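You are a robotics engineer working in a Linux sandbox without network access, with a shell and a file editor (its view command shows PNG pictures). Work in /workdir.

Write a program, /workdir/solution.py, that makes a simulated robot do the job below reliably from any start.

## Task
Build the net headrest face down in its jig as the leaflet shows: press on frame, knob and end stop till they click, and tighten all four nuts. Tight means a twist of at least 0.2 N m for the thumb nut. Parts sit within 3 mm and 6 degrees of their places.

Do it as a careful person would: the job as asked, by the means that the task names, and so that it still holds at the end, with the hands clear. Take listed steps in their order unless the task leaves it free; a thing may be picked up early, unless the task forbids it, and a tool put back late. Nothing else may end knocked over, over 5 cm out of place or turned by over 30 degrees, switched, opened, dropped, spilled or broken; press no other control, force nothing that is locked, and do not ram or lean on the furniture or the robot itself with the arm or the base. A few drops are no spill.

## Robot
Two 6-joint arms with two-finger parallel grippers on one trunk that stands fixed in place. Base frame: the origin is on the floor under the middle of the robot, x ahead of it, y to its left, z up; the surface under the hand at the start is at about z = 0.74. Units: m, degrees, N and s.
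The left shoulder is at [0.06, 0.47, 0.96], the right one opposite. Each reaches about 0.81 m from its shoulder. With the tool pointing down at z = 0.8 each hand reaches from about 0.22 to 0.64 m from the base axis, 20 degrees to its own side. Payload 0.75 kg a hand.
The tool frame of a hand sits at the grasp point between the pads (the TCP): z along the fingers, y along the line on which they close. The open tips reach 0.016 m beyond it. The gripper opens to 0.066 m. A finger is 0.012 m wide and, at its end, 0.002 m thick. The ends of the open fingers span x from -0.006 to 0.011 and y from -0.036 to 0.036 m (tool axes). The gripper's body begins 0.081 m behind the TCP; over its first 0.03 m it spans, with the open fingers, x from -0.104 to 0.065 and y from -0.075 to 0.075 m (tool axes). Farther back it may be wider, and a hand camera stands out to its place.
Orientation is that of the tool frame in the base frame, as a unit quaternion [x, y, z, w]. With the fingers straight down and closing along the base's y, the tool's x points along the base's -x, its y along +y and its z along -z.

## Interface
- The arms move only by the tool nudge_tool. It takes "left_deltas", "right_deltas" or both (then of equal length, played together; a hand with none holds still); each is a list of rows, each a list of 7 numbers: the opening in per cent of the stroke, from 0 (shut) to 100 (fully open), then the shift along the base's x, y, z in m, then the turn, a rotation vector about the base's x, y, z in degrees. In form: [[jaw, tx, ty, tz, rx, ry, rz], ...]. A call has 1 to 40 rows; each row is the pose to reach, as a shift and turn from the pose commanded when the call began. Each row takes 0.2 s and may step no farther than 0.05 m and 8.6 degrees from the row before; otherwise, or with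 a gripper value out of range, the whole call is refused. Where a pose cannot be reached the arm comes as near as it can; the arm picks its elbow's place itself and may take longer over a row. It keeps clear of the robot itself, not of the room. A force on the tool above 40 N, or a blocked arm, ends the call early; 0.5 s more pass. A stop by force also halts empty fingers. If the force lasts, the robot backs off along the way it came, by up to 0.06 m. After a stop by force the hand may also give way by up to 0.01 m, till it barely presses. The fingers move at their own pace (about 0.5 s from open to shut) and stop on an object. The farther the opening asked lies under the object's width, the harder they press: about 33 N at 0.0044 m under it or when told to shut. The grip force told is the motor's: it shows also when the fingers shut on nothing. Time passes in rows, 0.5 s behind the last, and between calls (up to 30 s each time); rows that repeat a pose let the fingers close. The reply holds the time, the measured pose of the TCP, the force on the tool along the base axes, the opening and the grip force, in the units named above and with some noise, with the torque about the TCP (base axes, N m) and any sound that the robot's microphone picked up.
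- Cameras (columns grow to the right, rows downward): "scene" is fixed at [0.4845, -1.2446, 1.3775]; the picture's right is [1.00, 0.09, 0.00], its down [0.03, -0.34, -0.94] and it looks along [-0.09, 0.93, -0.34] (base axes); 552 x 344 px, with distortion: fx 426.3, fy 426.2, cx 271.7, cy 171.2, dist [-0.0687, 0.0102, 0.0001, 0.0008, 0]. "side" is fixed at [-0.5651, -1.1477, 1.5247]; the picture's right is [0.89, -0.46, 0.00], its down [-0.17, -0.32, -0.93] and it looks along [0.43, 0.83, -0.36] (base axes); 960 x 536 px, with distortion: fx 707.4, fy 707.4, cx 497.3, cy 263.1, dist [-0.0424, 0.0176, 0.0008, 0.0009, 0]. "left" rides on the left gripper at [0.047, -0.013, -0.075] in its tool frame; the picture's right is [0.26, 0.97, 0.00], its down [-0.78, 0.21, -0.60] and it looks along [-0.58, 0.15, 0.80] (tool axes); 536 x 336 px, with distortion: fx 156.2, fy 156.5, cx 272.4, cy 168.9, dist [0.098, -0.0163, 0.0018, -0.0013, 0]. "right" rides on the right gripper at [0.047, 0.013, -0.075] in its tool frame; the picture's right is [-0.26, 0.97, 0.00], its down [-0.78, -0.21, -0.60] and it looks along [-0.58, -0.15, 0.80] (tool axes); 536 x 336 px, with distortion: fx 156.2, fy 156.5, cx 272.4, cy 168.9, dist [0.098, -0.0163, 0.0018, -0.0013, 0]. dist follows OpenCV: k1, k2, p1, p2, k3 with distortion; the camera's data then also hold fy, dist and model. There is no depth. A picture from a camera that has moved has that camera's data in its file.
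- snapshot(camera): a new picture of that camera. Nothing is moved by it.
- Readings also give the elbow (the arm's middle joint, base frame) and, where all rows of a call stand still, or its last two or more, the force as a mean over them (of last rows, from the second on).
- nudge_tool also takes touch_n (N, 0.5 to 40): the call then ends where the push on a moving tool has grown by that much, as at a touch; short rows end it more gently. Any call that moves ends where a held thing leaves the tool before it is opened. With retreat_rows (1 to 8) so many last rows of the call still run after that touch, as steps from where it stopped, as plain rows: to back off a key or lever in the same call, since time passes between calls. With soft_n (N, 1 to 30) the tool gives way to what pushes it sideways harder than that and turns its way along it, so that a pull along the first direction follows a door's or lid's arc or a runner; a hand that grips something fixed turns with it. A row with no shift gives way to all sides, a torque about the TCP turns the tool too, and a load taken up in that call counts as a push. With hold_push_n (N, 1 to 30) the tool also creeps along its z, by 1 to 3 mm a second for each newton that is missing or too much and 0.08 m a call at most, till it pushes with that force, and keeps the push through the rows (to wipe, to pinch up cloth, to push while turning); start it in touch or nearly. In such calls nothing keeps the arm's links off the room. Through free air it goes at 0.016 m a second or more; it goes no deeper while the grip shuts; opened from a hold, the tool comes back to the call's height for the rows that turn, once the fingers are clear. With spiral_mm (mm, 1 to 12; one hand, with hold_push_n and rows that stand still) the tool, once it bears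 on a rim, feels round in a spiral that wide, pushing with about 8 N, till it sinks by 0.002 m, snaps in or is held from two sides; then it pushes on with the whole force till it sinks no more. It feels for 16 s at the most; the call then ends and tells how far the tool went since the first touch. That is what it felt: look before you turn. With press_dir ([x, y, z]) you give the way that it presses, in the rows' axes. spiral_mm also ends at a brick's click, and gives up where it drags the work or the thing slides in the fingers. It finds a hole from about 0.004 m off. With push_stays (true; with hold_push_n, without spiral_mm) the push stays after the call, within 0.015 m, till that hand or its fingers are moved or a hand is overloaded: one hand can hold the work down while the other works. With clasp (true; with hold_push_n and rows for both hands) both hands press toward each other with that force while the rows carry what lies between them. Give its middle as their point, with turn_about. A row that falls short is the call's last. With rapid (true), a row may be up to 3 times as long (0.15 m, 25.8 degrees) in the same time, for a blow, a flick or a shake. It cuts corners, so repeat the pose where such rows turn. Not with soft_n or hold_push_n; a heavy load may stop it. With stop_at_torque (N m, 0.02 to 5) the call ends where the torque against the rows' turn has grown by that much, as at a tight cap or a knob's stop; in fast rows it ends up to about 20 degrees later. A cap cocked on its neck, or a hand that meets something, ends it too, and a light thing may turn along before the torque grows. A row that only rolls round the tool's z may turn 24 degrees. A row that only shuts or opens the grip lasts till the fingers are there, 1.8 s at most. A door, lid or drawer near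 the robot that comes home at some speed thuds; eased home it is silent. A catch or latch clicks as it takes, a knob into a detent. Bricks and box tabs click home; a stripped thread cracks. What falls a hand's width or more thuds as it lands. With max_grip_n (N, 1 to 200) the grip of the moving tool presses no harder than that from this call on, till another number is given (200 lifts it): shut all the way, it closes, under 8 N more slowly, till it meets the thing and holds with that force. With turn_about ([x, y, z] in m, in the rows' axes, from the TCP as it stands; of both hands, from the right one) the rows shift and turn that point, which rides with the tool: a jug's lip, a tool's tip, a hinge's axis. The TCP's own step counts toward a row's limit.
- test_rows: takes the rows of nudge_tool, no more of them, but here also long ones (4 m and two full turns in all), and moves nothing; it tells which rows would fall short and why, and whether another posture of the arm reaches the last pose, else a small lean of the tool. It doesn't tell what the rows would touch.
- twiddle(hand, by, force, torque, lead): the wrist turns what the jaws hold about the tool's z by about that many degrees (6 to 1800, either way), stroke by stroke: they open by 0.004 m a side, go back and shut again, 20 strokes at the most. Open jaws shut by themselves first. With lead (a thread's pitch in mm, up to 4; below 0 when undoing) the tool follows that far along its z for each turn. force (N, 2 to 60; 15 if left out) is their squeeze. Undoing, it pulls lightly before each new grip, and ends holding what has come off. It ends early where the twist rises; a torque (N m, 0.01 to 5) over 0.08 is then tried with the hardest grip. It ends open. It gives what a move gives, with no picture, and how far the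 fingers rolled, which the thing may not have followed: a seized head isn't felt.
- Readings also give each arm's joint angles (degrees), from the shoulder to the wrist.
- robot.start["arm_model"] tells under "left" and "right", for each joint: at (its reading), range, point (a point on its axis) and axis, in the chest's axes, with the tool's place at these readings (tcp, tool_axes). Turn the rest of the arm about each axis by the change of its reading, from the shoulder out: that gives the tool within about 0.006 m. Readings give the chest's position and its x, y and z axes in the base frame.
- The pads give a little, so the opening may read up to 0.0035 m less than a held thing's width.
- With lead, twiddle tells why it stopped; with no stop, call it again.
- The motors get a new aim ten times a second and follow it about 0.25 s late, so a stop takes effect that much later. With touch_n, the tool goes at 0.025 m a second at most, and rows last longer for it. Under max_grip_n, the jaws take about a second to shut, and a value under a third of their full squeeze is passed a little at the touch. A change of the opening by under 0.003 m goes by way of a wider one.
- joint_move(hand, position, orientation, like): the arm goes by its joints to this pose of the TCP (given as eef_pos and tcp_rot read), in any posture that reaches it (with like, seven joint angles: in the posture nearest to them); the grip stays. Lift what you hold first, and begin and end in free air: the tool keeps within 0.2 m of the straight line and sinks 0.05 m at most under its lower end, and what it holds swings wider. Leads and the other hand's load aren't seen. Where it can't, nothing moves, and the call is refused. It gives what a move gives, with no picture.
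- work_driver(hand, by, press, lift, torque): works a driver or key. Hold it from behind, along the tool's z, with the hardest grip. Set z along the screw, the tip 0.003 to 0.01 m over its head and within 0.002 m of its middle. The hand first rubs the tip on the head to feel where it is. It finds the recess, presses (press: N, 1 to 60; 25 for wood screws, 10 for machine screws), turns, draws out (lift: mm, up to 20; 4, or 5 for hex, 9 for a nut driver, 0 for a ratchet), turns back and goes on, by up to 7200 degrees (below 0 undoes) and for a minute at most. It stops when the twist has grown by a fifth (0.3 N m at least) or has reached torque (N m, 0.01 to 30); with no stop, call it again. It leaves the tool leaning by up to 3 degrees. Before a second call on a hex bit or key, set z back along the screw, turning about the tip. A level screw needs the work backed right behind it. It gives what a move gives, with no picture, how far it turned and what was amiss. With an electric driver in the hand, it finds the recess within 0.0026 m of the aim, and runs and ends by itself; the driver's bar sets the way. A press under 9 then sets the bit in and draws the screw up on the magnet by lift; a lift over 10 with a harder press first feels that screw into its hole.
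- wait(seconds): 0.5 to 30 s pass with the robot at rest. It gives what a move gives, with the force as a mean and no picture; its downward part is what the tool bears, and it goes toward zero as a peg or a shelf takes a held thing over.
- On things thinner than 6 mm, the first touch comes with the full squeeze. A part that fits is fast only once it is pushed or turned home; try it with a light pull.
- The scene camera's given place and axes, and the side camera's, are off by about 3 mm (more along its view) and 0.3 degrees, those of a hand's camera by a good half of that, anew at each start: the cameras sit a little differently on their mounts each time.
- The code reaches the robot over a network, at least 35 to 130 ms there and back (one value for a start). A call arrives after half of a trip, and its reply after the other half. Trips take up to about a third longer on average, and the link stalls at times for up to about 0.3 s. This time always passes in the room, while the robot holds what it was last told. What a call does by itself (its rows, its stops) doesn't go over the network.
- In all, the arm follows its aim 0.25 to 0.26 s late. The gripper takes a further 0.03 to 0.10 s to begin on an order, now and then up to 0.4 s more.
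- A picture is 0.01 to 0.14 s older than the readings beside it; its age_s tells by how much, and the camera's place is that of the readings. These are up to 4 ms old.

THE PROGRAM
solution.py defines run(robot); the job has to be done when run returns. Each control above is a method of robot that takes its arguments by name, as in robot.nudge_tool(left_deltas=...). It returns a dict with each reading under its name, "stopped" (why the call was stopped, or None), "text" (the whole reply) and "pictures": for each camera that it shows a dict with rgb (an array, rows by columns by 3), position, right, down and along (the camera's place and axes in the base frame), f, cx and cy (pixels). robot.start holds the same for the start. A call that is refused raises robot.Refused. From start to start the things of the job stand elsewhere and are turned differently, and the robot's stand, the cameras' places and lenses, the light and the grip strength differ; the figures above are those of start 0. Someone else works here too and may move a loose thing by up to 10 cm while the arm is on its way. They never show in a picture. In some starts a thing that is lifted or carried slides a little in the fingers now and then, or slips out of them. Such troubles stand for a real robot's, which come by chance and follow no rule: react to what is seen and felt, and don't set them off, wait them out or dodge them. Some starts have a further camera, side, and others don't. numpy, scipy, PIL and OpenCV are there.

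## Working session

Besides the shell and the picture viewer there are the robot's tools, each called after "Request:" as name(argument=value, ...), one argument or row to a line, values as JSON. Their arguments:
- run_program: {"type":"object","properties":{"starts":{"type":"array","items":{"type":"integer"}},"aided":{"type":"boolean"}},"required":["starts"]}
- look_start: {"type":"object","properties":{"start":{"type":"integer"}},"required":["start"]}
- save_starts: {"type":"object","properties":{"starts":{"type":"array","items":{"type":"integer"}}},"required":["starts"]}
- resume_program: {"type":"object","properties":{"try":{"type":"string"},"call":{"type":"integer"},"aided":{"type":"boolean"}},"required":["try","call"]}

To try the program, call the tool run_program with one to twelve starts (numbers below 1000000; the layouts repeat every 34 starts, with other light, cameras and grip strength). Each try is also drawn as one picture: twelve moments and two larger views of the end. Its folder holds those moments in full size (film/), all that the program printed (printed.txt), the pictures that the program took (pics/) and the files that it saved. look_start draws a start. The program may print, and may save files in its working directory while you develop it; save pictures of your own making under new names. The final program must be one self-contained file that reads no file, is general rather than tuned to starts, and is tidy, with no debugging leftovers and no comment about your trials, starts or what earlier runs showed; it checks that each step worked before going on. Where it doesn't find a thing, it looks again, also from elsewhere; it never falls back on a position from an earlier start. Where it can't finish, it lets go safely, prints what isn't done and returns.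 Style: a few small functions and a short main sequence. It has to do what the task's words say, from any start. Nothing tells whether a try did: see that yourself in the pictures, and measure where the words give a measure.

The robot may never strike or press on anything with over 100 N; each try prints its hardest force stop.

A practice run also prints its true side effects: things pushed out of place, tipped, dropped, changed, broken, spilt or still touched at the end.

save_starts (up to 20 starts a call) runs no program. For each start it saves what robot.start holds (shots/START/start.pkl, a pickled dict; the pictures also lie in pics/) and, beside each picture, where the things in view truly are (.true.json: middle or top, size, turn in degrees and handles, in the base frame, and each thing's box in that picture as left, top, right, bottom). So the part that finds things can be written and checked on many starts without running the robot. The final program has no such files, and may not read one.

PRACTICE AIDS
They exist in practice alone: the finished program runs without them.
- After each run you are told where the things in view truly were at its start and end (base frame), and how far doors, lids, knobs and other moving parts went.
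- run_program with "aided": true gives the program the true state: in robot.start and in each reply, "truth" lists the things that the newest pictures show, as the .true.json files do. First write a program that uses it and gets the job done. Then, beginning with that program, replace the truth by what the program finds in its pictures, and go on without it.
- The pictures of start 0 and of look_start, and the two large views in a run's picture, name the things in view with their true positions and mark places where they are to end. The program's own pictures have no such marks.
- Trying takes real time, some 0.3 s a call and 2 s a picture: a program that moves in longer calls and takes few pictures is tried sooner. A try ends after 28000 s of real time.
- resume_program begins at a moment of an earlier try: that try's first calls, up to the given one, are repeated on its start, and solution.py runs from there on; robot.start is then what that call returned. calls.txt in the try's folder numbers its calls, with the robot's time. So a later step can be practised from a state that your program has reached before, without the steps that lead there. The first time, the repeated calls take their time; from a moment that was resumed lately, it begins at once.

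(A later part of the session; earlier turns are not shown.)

```bash
cd /workdir/dev; cat src/i_build.py; cat src/j_main.py
```

```text
# ---------------------------------------------------------------- handling

def track_held(cell, arm, view):
    """Measures how the held part sits in the fingers, in which it may have slid down or swung."""
    part, pads = arm.held, arm.tool() @ shift(*PAD)
    part.pose, downward = arm.tool() @ inv(arm.anchor), np.r_[pads[2, :3] * [1, 0, 1], 0, 0, 0]
    firm = np.diag(np.square([0.8, 0.6, 0.25, 1, 1.5, 1])) + 0.7 * np.outer(downward, downward)
    sliding = np.diag(np.square([2, 0.6, 2, 1.5, 9, 1.5])) + 16 * np.outer(downward, downward)
    pose, share = cell.locate([view], part, firm, pads)
    slid, slid_share = cell.locate([view], part, sliding, pads, 20)
    note('held', to_twist(inv(pads) @ pose @ inv(part.pose) @ pads), share, to_twist(inv(pads) @ slid @ inv(part.pose) @ pads), slid_share)
    moved = np.subtract(*(view.project(apply(each, part.kind.balls[:, :3])) for each in (slid, pose)))
    gain = slid_share - share + (contrast(view, Part(part.kind, slid)) - contrast(view, Part(part.kind, pose))) / 2
    risen = max((slid @ inv(pose) @ pads - pads)[2, 3], 0)
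    if slid_share > 0.45 and gain > 0.15 + 0.04 * risen and np.median(np.linalg.norm(moved, axis=1)) > 2:
        pose, arm.anchor = slid, inv(slid) @ arm.tool()
    part.pose, arm.grip = pose, inv(pose) @ arm.tool()


def pick_up(cell, plan):
    arm, part = cell.arms[plan.hand], plan.part
    note('plan', part.kind.name, plan.hand, plan.cost, plan.grip[:3, 3], Rotation.from_matrix(plan.grip[:3, :3]).as_euler('ZXY', True), plan.goal[:3, 3])
    arm.jaws, part.pose = plan.opening, plan.start
    clear = apply(part.pose, part.kind.balls[:, :3])[:, 2].max() - apply(part.pose @ plan.grip, PAD)[2] + 14
    for height, doubt, reach in ((clear + 50, 6, 18), (clear + 12, 2.5, 10), (clear - 3, 1.5, 8)):
        if height > clear + 20:
            cell.travel(arm, shift(z=height) @ part.pose @ plan.grip)
        else:
            arm.glide(shift(z=height) @ part.pose @ plan.grip, learn=True)
        pose, share = cell.locate([cell.look(arm)], part, [doubt, doubt, 0.5, 0.25, 0.25, doubt], reach=reach)
        note('seen', offset(part.pose, pose), share)
        if share < 0.31 + part.kind.size.max() / 1400:
            cell.forget(part, part.fallen())
            raise Trouble(f"the {part.kind.name} isn't where it was")
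        part.pose = levelled(part.kind, part.pose, pose)
    part.pose = pose
    arm.glide(pose @ plan.grip, step=7)
    note('at grip', offset(pose @ plan.grip, arm.tool()))
    arm.set_jaws(0)
    note('width', arm.opening, plan.width, offset(pose @ plan.grip, arm.tool()))
    if abs(arm.opening + 1.5 - plan.width) > 3.5:
        cell.forget(part, dropped=True)
        raise Trouble(f"the fingers missed the {part.kind.name}")
    pads = plan.grip @ shift(*PAD)
    slack = to_twist(inv(pose @ pads) @ arm.tool() @ shift(*PAD))
    arm.held = part
    arm.grip = arm.anchor = pads @ from_twist(slack * [1, 0, 1, 0, 1, 0]) @ inv(shift(*PAD))
    arm.lift(30)
    track_held(cell, arm, cell.look(arm))


def let_go(arm):
    arm.held = None
    arm.set_jaws(arm.opening + 8)
    arm.lift(40)


def put_down(cell, arm, spot, doubtful):
    """Lays the held part on a spot; where it is doubtful how it then lies, it will be looked at again."""
    part = arm.held
    cell.travel(arm, shift(z=20) @ spot @ arm.grip)
    track_held(cell, arm, cell.look(arm))
    arm.glide(*shift(z=[10, -1]) @ spot @ arm.grip, step=6, short=9)
    part.pose = levelled(part.kind, spot, part.pose)
    let_go(arm)
    if doubtful:
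        cell.forget(part, dropped=True)


def find_seat(cell, views, seat):
    """Where the pictures show a seat, whose base has some play."""
    pose, _ = cell.locate(views, cell.fitted(seat.base), [1.1, 1.1, 0.4, 0.15, 0.15, 0.5], seat.place(), 6)
    return pose @ seat.pose


def sight(cell, arm, seat, twin):
    """The tool pose that puts the held part, turned by twin, into its seat, from a picture of both."""
    view = cell.look(arm)
    track_held(cell, arm, view)
    tips = min(4, 130 / np.abs(arm.held.kind.balls).max()) * np.mgrid[-1:1:9j, -1:1:9j].reshape(2, -1)
    goals = find_seat(cell, [view], seat) @ twin @ turn("x", tips[0]) @ turn("y", tips[1]) @ arm.grip
    short = -cell.calibration.room(arm.hand, shift(z=-4) @ goals)
    goal = goals[np.argmin(np.hypot(*tips) + 5 * short.clip(0))]
    if clearance(shift(z=seat.sunk) @ goal, gripper_balls(arm.opening), cell.bodies(arm.held)) < -3:
        raise Trouble(f"the {seat.kind.name} has slid too far in the fingers")
    return goal


def push_home(cell, arm, seat, twin, goal, slack):
    """Pushes a part down its guides, harder each time, and tells whether it clicked or came to the bottom."""
    bottom = shift(*offset(goal, arm.tool())[:2], seat.sunk or -4) @ goal
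    for push in seat.snaps or (0, 3):
        arm.glide(bottom, step=4, short=9, push=push)
        landed = offset(sight(cell, arm, seat, twin) @ inv(arm.grip), arm.held.pose)
        note('down', landed, seat.sunk, arm.clicks)
        down = landed[2] < seat.sunk + slack
        if arm.clicks > 0 or down and not seat.snaps:
            return True
        if np.hypot(*landed[:2]) > 3.5 or landed[2] < -3:
            return False
    return landed[2] < 1.5


def insert(cell, arm, seat, twin):
    """Sets the held part into its guides, trying round the spot where it lands on their rim."""
    hover, pushes = seat.entry + 3 + 0.02 * np.abs(seat.kind.balls).max(), 0
    cell.travel(arm, shift(z=hover + 25) @ seat.place() @ twin @ arm.grip)
    arm.glide(shift(z=hover + 8) @ sight(cell, arm, seat, twin), step=8, learn=True)
    goal = sight(cell, arm, seat, twin)
    for attempt in range(16):
        aim = shift(*apply(turn("z", 137.5 * attempt), (0.45 * np.sqrt(attempt) * (attempt % 4 > 0), 0, 0)))
        arm.glide(*shift(z=[hover + 6, hover]) @ aim @ goal, step=7, learn=True)
        goal = sight(cell, arm, seat, twin)
        arm.glide(shift(z=seat.entry - 7) @ aim @ goal, step=3)
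        landed = offset(goal @ inv(arm.grip), arm.held.pose)
        note('in', aim[:2, 3], landed, seat.entry)
        skid = max(np.hypot(*landed[:2]) - 2, 0) * bool(seat.snaps)
        if arm.clicks > 0 or landed[2] + skid < seat.entry - 2.5 + 0.1 * attempt:
            if push_home(cell, arm, seat, twin, goal, min(2.7 + attempt / 4, 4)):
                return
            pushes += 1
            if pushes == (2 if seat.snaps else 6):
                break
    raise Trouble(f"the {seat.kind.name} doesn't go into its place")


def move_aside(cell, plan):
    fallen = plan.part.fallen()
    pick_up(cell, plan)
    put_down(cell, cell.arms[plan.hand], plan.goal, doubtful=fallen)


def fetch(cell, seat):
    """Picks a part up in a grip that can bring it to its seat, and returns the plan for that."""
    for detours_left in range(9, -1, -1):
        find_missing(cell)
        plan, last = plan_next(cell, seat, detours_left)
        if last:
            pick_up(cell, plan)
            return plan
        move_aside(cell, plan)
    raise Trouble(f"no hand gets a grip on the {seat.kind.name}")


def sits_right(cell, arm, part, proud):
    """Whether a part is level in its seat and proud by so much, seen from where the hand is or else from all round."""
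    def shown_by(views):
        part.pose = due = find_seat(cell, views, part.seat) @ shift(z=proud)
        pose, share = cell.locate(views, part, [0.8, 0.8, 2.5, 3, 3, 1.5])
        error = offset(due @ shift(*part.kind.middle), pose @ shift(*part.kind.middle))
        note('rest', error, share)
        part.pose = part.seat.place() @ shift(z=proud)
        return share > 0.4 and error[2] < 2.8 and np.hypot(*error[:2]) < 3.5 and np.abs(error[3:]).max() < 5

    return shown_by([cell.look(arm)]) or shown_by(look_round(cell, part.middle(), 130 + part.kind.size.max() / 3))


def bring(cell, seat):
    """Brings a part to its seat and leaves it there."""
    plan = fetch(cell, seat)
    arm, part = cell.arms[plan.hand], plan.part
    arm.clicks = 0
    try:
        insert(cell, arm, seat, inv(seat.place()) @ plan.goal)
    except Trouble:
        if arm.clicks < 1:
            raise
    part.seat, part.fitter, part.clicked = seat, arm, arm.clicks > 0
    let_go(arm)
    return part


def stroke(arm, nut, tools, torque, slow=False):
    """Grips a nut afresh and turns it through the tool's poses; tells whether its twist rose to the torque."""
    def reached():
        return np.argmin([np.linalg.norm(offset(arm.tool(), tool)) for tool in tools])

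    tools, starting = shift(z=max(nut.proud(), 1.2)) @ tools, nut.turned < 450
    arm.glide(*tools[reached()::-1], step=6, learn=True)
    if np.linalg.norm(offset(arm.tool(), tools[0])[:3]) > 3:
        note('again', offset(tools[0], arm.tool()))
        arm.glide(*shift(z=[14, 0]) @ tools[0], step=6, learn=True)
    arm.set_jaws(0)
    if abs(arm.opening - 24.5) > 2.5 or nut.turned > 4000:
        raise Trouble("a thumb nut doesn't screw down")
    stopped = not arm.glide(*shift(z=-1) @ tools[1:7 if slow else None], short=9, bear=4.5 * starting,
                            swing=2 if slow else 3.8 if starting else 7.6, stop_at_torque=torque)
    nut.turned += SWING * reached()
    note('turn', arm.opening, reached(), offset(tools[reached()], arm.tool()), torque, stopped)
    arm.set_jaws(NUT_JAWS)
    return stopped


def tighten(cell, nut):
    """Spins a nut down stroke by stroke till it is tight, and proves that with a slow, harder stroke."""
    hand, tools = plan_strokes(cell, nut, nut.seat.place())
    arm, tight = cell.arms[hand], False
    note('strokes', hand, len(tools), tools[0][:3, 2])
    arm.jaws = NUT_JAWS
    cell.travel(arm, shift(z=34) @ tools[0])
    tools = shift(*offset(nut.seat.place(), find_seat(cell, [cell.look(arm)], nut.seat))[:2]) @ tools
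    while not tight:
        tight = stroke(arm, nut, tools, 0.22) and any(stroke(arm, nut, tools, torque, True) for torque in (0.32, 0.23))
    arm.lift(40)
    note('turned', nut.turned)
    if not sits_right(cell, arm, nut, 0):
        raise Trouble("a thumb nut is stiff before it is down")


def fit_part(cell, seat):
    part = cell.seated(seat) or bring(cell, seat)
    if not (part.clicked or part.turned > 720 or sits_right(cell, part.fitter, part, part.proud())):
        cell.forget(part, dropped=True)
        raise Trouble(f"the {part.kind.name} doesn't sit right")
    if part.kind is NUT:
        tighten(cell, part)


def recover(cell):
    """Lays down what a hand still holds, and opens and lifts the hands."""
    for arm in cell.arms.values():
        for _ in range(3):
            with contextlib.suppress(Trouble):
                if arm.held and arm.opening > 5:
                    arm.lift(35)
                    put_down(cell, arm, plan_laying(cell, arm), doubtful=True)
        if arm.held:
            cell.forget(arm.held, dropped=True)
        if arm.jaws == 0:
            with contextlib.suppress(Trouble):
                let_go(arm)


# ---------------------------------------------------------------- the job

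def persist(cell, job, *what):
    """Does a job, and begins it afresh, a few times over, where it goes wrong."""
    cell.visited.clear()
    for _ in range(8):
        try:
            return job(cell, *what)
        except (Trouble, ValueError) as trouble:
            print(f"Trying again: {trouble}")
            recover(cell)
    raise Trouble("a step keeps going wrong")


def run(robot):
    cell, to_do = Cell(robot), list(SEATS)
    try:
        persist(cell, find_jig)
        for arm in cell.arms.values():
            persist(cell, calibrate, arm)
        while to_do:
            persist(cell, fit_part, to_do[0])
            to_do.pop(0)
    except Trouble:
        print("Not fitted:", ", ".join(seat.kind.name for seat in to_do))
    for arm in cell.arms.values():
        with contextlib.suppress(Trouble):
            persist(cell, Cell.park, arm)
```

```bash
cd /workdir/dev; cat src/g_cell.py
```

```text
# ---------------------------------------------------------------- the work cell

NEARNESS = np.c_[np.full((3, 3), 4), (1 / 30, 1 / 30, 0)]


class Part:
    def __init__(self, kind, pose):
        self.kind, self.pose = kind, pose
        self.seat, self.fitter, self.clicked, self.turned = None, None, False, 0.0

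    def body(self):
        return self.kind.shape, self.pose

    def middle(self):
        return apply(self.pose, self.kind.middle)

    def fallen(self):
        """Whether the part lies otherwise than flat and right way up on the table."""
        return not np.allclose(self.pose[2], self.kind.rest[2], atol=1e-3)

    def proud(self):
        """How far a nut still stands above its seat, going by its turns."""
        return max(THREAD - self.turned / 360, 0) * (self.kind is NUT)

    def distance(self, shape, pose):
        return shape.distance(apply(inv(pose) @ self.pose, self.kind.balls[:, :3])).min()


class Cell:
    """The arms and what is known of the jig and the parts."""

    def __init__(self, robot):
        self.calibration, self.parts = Calibration(), []
        self.jig, self.leaflet = Part(JIG, np.eye(4)), shift(150)
        self.lost, self.dropped, self.visited = [], [], []
        self.arms = {hand: Arm(robot, hand, self.calibration) for hand in SHOULDERS}

    def bodies(self, *without):
        return [part.body() for part in (self.jig, *self.parts) if part not in without]

    def loose(self, kind=None):
        return [part for part in self.parts if not part.seat and kind in (None, part.kind)]

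    def forget(self, part, dropped=False):
        """Notes that a part has to be looked for; one that was dropped may lie any way up."""
        self.parts.remove(part)
        self.lost.append(part)
        self.dropped += [part.kind] * dropped

    def missing(self):
        return [kind for kind in KINDS if sum(part.kind is kind for part in self.parts) < kind.count]

    def fitted(self, kind):
        return next(part for part in (self.jig, *self.parts) if part.kind is kind)

    def seated(self, seat):
        return next((part for part in self.parts if part.seat is seat), None)

    def obstacles(self, *without):
        parts = [(part.kind.room, part.pose) for part in (self.jig, *self.parts) if part not in without]
        return parts + [(LEAFLET, self.leaflet), (STAND, inv(self.calibration.jig()))]

    def repeats(self, hand, tools):
        """For each tool pose, about how often the hand has been over that place in this step already."""
        return sum(np.exp(-np.square((tools - tool)[..., :3, :] * NEARNESS).sum((-2, -1)))
                   for other, tool in self.visited if other == hand)

    def park(self, arm):
        if np.abs(arm.joints - PARKED).max() > 5:
            arm.follow(plan_path(self, arm, PARKED))

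    def travel(self, arm, tool):
        """Brings the tool down to a pose from above, with the other arm out of the way."""
        for other in self.arms.values():
            if other is not arm:
                self.park(other)
        self.visited.append((arm.hand, tool))
        above, there = (self.calibration.joints(arm.hand, shift(z=z) @ tool).clip(LOWEST, HIGHEST) for z in (10, 0))
        arm.follow(plan_path(self, arm, above) + [there], learn=True)

    def look(self, arm, view=None):
        """Takes a picture, and improves the calibration by what it shows of the jig."""
        view, doubt = view or arm.view(), self.calibration.doubt(arm.hand, arm.joints)
        reach = int(np.clip(3 + 8 * np.sqrt(np.trace(doubt[3:, 3:])), 4, 30))
        move, share, information = fit([view], self.jig.body(), view.pose,
                                       2 * doubt + np.diag([1, 1, 1, 0.1, 0.1, 0.1]), self.bodies(self.jig), reach)
        if share > 0.55:
            self.calibration.learn(arm.hand, arm.joints, inv(move) @ view.pose, information)
            view.pose = arm.tool() @ self.calibration.mount(arm.hand)
            arm.set_joints(arm.joints)
        view.balance(self.bodies())
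        return view

    def locate(self, views, part, doubt, pivot=None, reach=8):
        """Where the pictures show a part, and the share of its outline that they show there."""
        pivot = shift(*part.middle()) if pivot is None else pivot
        move, share, _ = fit(views, part.body(), pivot, doubt, self.bodies(part), reach)
        return move @ part.pose, share
```

```bash
cd /workdir/dev; cat src/e_arm.py; sed -n '/^class Seat/,$p' src/b_parts.py
```

```text
# ---------------------------------------------------------------- arms

STROKE = 66.3
PULSE = (0.25, 0.5, 0.75, 1, 1, 1, 1, 1, 0.6, 0.3)
PARKED = np.array([0.0, -35, 125, 0, 80, 0])
LIMITS = LOWEST - [0, 0, 8, 9, 5, 2.5], HIGHEST + [0, 1.5, 9, 9, 3.5, 2.5]


class Trouble(Exception):
    """A step that didn't work."""


def offset(start, end):
    """The shift and the turn, along fixed axes, that lead from one pose to another."""
    return np.r_[(end - start)[:3, 3], to_twist(end @ inv(start))[3:]]


def between(start, end, shares):
    way = offset(start, end)
    poses = np.array([from_twist(share * way) @ start for share in shares])
    poses[:, :3, 3] = start[:3, 3] + np.outer(shares, way[:3])
    return poses


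def steps_to(start, end, length, angle=8.0):
    way = offset(start, end)
    count = 1 + int(max(np.linalg.norm(way[:3]) / length, np.linalg.norm(way[3:]) / angle))
    return between(start, end, np.arange(1, count + 1) / count)


class Arm:
    """An arm whose commands lead its soft joints by their sag and friction."""

    SAG = np.array([(0.015, -0.09, -0.145, 0.01, -0.035, 0), (0, -0.125, -0.07, -0.1, -0.23, 0)])
    FRICTION = np.array([(0.135, 0.17, 0.415, 0.14, 0.185, 0.095), (0, 0.075, -0.01, 0, -0.05, 0)])
    GIVE = np.array([0.9, 0.23, 0.25, 0.7, 1.2, 5])

    def __init__(self, robot, hand, calibration):
        self.robot, self.hand, self.calibration = robot, hand, calibration
        self.held, self.grip, self.jaws, self.trim = None, None, STROKE, np.zeros(6)
        self.anchor, self.clicks = None, 0
        self.read(robot.start)
        self.take_aim()

    def read(self, reply):
        joints = np.delete(reply[f"{self.hand}_joint angles"], 2) * SENSES[self.hand]
        told = shift(*np.multiply(reply[f"{self.hand}_eef_pos"], 1000))
        told[:3, :3] = Rotation.from_quat(reply[f"{self.hand}_tcp_rot"]).as_matrix()
        poses = links(self.hand, joints)
        slopes = turn_slopes(poses, AXES, poses[-1])
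        self.set_joints(joints + np.linalg.solve(slopes.T @ slopes + np.eye(6),
                                                 slopes.T @ to_twist(inv(poses[-1]) @ told)))
        self.opening, self.reply = 1000 * reply[f"{self.hand}_width"], reply
        self.clicks += reply["text"].count("snap") - reply["text"].count("pop")

    def call(self, control, **arguments):
        try:
            self.read(control(**arguments))
        except self.robot.Refused as refusal:
            raise Trouble(f"a move of the {self.hand} arm was refused ({refusal})") from None

    def set_joints(self, joints):
        self.joints = joints
        if self.held:
            self.held.pose = self.tool() @ inv(self.grip)

    def tool(self):
        return self.calibration.tool(self.hand, self.joints)

    def view(self):
        picture = self.robot.snapshot(camera=self.hand)["pictures"][self.hand]
        view = View(picture, self.tool() @ self.calibration.mount(self.hand))
        for points, side in itertools.product((FINGER, KNUCKLE), BOTH):
            view.free[view.region(apply(self.tool(), (points + [0, self.opening / 2, 0]) * [1, side, 1]))] = 0
        return view

    def command(self, joints, sense):
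        """The pose to ask for so that the joints, turning in the given senses, come to these angles."""
        torques = weight_torques(links(self.hand, joints))
        lead = self.SAG[0] + self.SAG[1] * torques + sense * (self.FRICTION[0] + self.FRICTION[1] * abs(torques))
        joints = joints + lead + self.trim
        return links(self.hand, joints.clip(*LIMITS))[-1]

    def take_aim(self, away=0.0):
        """Makes the commanded pose a known one: where the hand is, or so far forward and up from there."""
        self.aim = shift(away, 0, away) @ self.command(self.joints, 0)
        self.call(self.robot.joint_move, hand=self.hand, like=self.reply[f"{self.hand}_joint angles"],
                  position=(self.aim[:3, 3] / 1000).tolist(),
                  orientation=Rotation.from_matrix(self.aim[:3, :3]).as_quat().tolist())

    def send(self, aims, **options):
        aims = np.vstack([steps_to(a, b, 49, 8.5) for a, b in zip([self.aim, *aims], aims)])
        for first in range(0, len(aims), 40):
            rows = [[min(100 * self.jaws / STROKE, 100), *offset(self.aim, aim) / [1000, 1000, 1000, 1, 1, 1]]
                    for aim in aims[first:first + 40]]
            self.call(self.robot.nudge_tool, **{f"{self.hand}_deltas": np.array(rows).tolist()}, **options)
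            self.aim = aims[first + len(rows) - 1]
            if self.reply["stopped"] or "out of reach" in self.reply["text"]:
                why = self.reply["stopped"]
                self.take_aim(12 * ("robot's body" in self.reply["text"]))
                if why and "torque grew" in why:
                    return False
                raise Trouble(f"the {self.hand} arm was held up ({why})")
        return True

    def follow(self, path, learn=False, **options):
        """Runs through joint postures, easing in to the last; learn trims later commands by what it is missed by."""
        sense, aims = np.zeros(6), [self.aim]
        for before, joints in zip([self.joints, *path], path):
            sense = (sense + (joints - before) / 0.06).clip(-1, 1)
            aims.append(self.command(joints, sense))
        arrived = self.send([*aims[1:-1], *between(*aims[-2:], (0.55, 0.87, 1, 1))], **options)
        if arrived and learn:
            self.trim += 0.4 * (path[-1] - self.joints).clip(-1.5, 1.5)
        return arrived

    def bearing(self, joints):
        """How much farther the joints have to be asked to turn for the tool to bear straight down with a newton."""
        poses = links(self.hand, joints)
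        return -self.GIVE * np.degrees(turn_slopes(poses, AXES, shift(*poses[-1, :3, 3]))[2]) / 1000

    def glide(self, *tools, step=12.0, swing=7.6, learn=False, short=0.3, bear=0.0, push=0.0, **options):
        """Moves the tool along straight lines, by step or swing in each row, unless a joint would fall short by much.

        It bears down with about bear newtons on the way, and with push newtons for a moment at the end.
        """
        poses = np.vstack([steps_to(a, b, step, swing) for a, b in zip([self.tool(), *tools], tools)])
        path = np.array([self.calibration.joints(self.hand, pose) for pose in poses])
        if np.abs(path - path.clip(*LIMITS)).max() > short:
            raise Trouble(f"the {self.hand} arm doesn't reach")
        path = [joints + bear * self.bearing(joints) for joints in path]
        if push:
            path += [path[-1] + share * push * self.bearing(path[-1]) for share in PULSE]
        return self.follow(path, learn, **options)

    def lift(self, height):
        self.glide(shift(z=height) @ self.tool(), step=10, short=90)

    def set_jaws(self, opening):
        self.jaws = opening
        self.send([self.command(self.joints, 0)] * 3)


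class Seat:
    """Where a part goes on its base, how far above that it first meets its guides and where it is let go.

    snaps are the pushes, in newtons, to try on a part that has to click.
    """

    def __init__(self, kind, base, pose, entry, sunk=0.0, snaps=()):
        self.kind, self.base, self.pose, self.entry, self.sunk, self.snaps = kind, base, pose, entry, sunk, snaps

    def place(self):
        """The part's pose in the finished headrest."""
        return self.pose if self.base is JIG else seat_of(self.base).place() @ self.pose


def seat_of(kind):
    return next(seat for seat in SEATS if seat.kind is kind)


SEATS = [Seat(PANEL, JIG, shift(0, 0, 10), 9),
         Seat(CUSHION, PANEL, shift(-28.7, 0, 2.3), 13.7, 6),
         Seat(FRAME, PANEL, shift(0, 0, 16), 9, snaps=(4, 9, 15)),
         Seat(TILT_PAWL, FRAME, shift(-21.3, 0, 17.3), 5.2, 1.8),
         *[Seat(LINER, FRAME, shift(-42.1, 40.1 * j, 17.3), 5.2, 1.8) for j in BOTH],
         Seat(SADDLE, JIG, shift(-149.8, 0, 56.3), 7.5),
         Seat(LIFT_PAWL, SADDLE, shift(0, 0, 8), 12),
         Seat(POST, FRAME, shift(-42.1, 0, 20.2), 16),
         *[Seat(CLAMP, FRAME, shift(-42.1, 52.3 * j, 33) @ turn("z", 90 - 90 * j), 25) for j in BOTH],
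         Seat(COVER, SADDLE, shift(0, 0, 36.7), 24.3),
         *[Seat(NUT, FRAME, shift(-42.1, 64.3 * j, 46), 12, 5) for j in BOTH],
         *[Seat(NUT, SADDLE, shift(0, 40 * j, 49), 12, 5) for j in BOTH],
         Seat(KNOB, POST, shift(-50, 0, 46), 8, snaps=(2, 4, 7)),
         Seat(END_STOP, POST, shift(-178, 0, 46), 8, snaps=(2, 4, 6))]

# The part of the table that the post will overhang.
OVERHANG = Shape(Solid(UNSEEN, (-195, 0, 130, 130, 30), (0, 30)))

# Room to keep out of: round the leaflet (from the middle of its lower edge) and the robot's stand (base frame).
LEAFLET = Shape(Hull(UNSEEN, [(x, 225 * j, z) for j in BOTH for x, z in ((-6, 0), (88, 270), (250, 0), (250, 270))]))
STAND = Shape(Solid(UNSEEN, (0, 0, 350, 1500, 0), (700, 843)),
              *[Solid(UNSEEN, disc(60, 470 * j, 170), (840, 980)) for j in BOTH])

# One finger and its knuckle in the tool's frame, with y counted from the fingertip's inner face.
FINGER = np.array([(8.9, 0, 16), (0, 0, 16), (9, 1.2, 16), (0, 1.2, 16),
                   (21, 4, -40), (20.7, 24.5, -40), (-19, 4.5, -45), (-19, 25, -45)])
KNUCKLE = np.array([(x, y, z) for y in (5, 33) for x, z in
                    ((22, -39), (28.5, -48), (29.5, -54), (20, -66), (-19, -45), (-19, -85), (10, -85))])
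PAD, TIPS = (1.5, 0, 12.0), np.array([(-5.5, 0, 16), (9.5, 0, 16)])


def gripper_balls(opening):
    """Balls (x, y, z, radius) that fill the fingers and the hand."""
    balls = [(x, y, -96, 15) for x in (-8, 10) for y in range(-60, 61, 20)]
    balls += [(54, 12, -84, 13), (54, -12, -84, 13), (35, 0, -94, 13), (-80, 0, -120, 22), (-50, 0, -120, 25),
              (0, 0, -125, 32), (0, 0, -160, 30), (0, 0, -200, 35)]
    balls += [(x, y, z, 8) for x, z in ((-98, -103), (-104, -115)) for y in (-15, 0, 15)]
    for back in (0.8, 4, 8, 13, 19, 26, 35, 45, 56, 70, 86):
        inner, outer = min(0.08 * back, 5), min(1.5 + 0.45 * back, 33)
        radius = (outer - inner) / 2
        low, high = np.clip(-0.5 - 0.31 * back, -19, -5.5) + radius, min(9 + 0.24 * back, 29) - radius
        balls += [(x, j * (opening / 2 + inner + radius), 16 - back, radius)
                  for x in np.linspace(low, high, 3) for j in BOTH]
    return np.array(balls, float)
```

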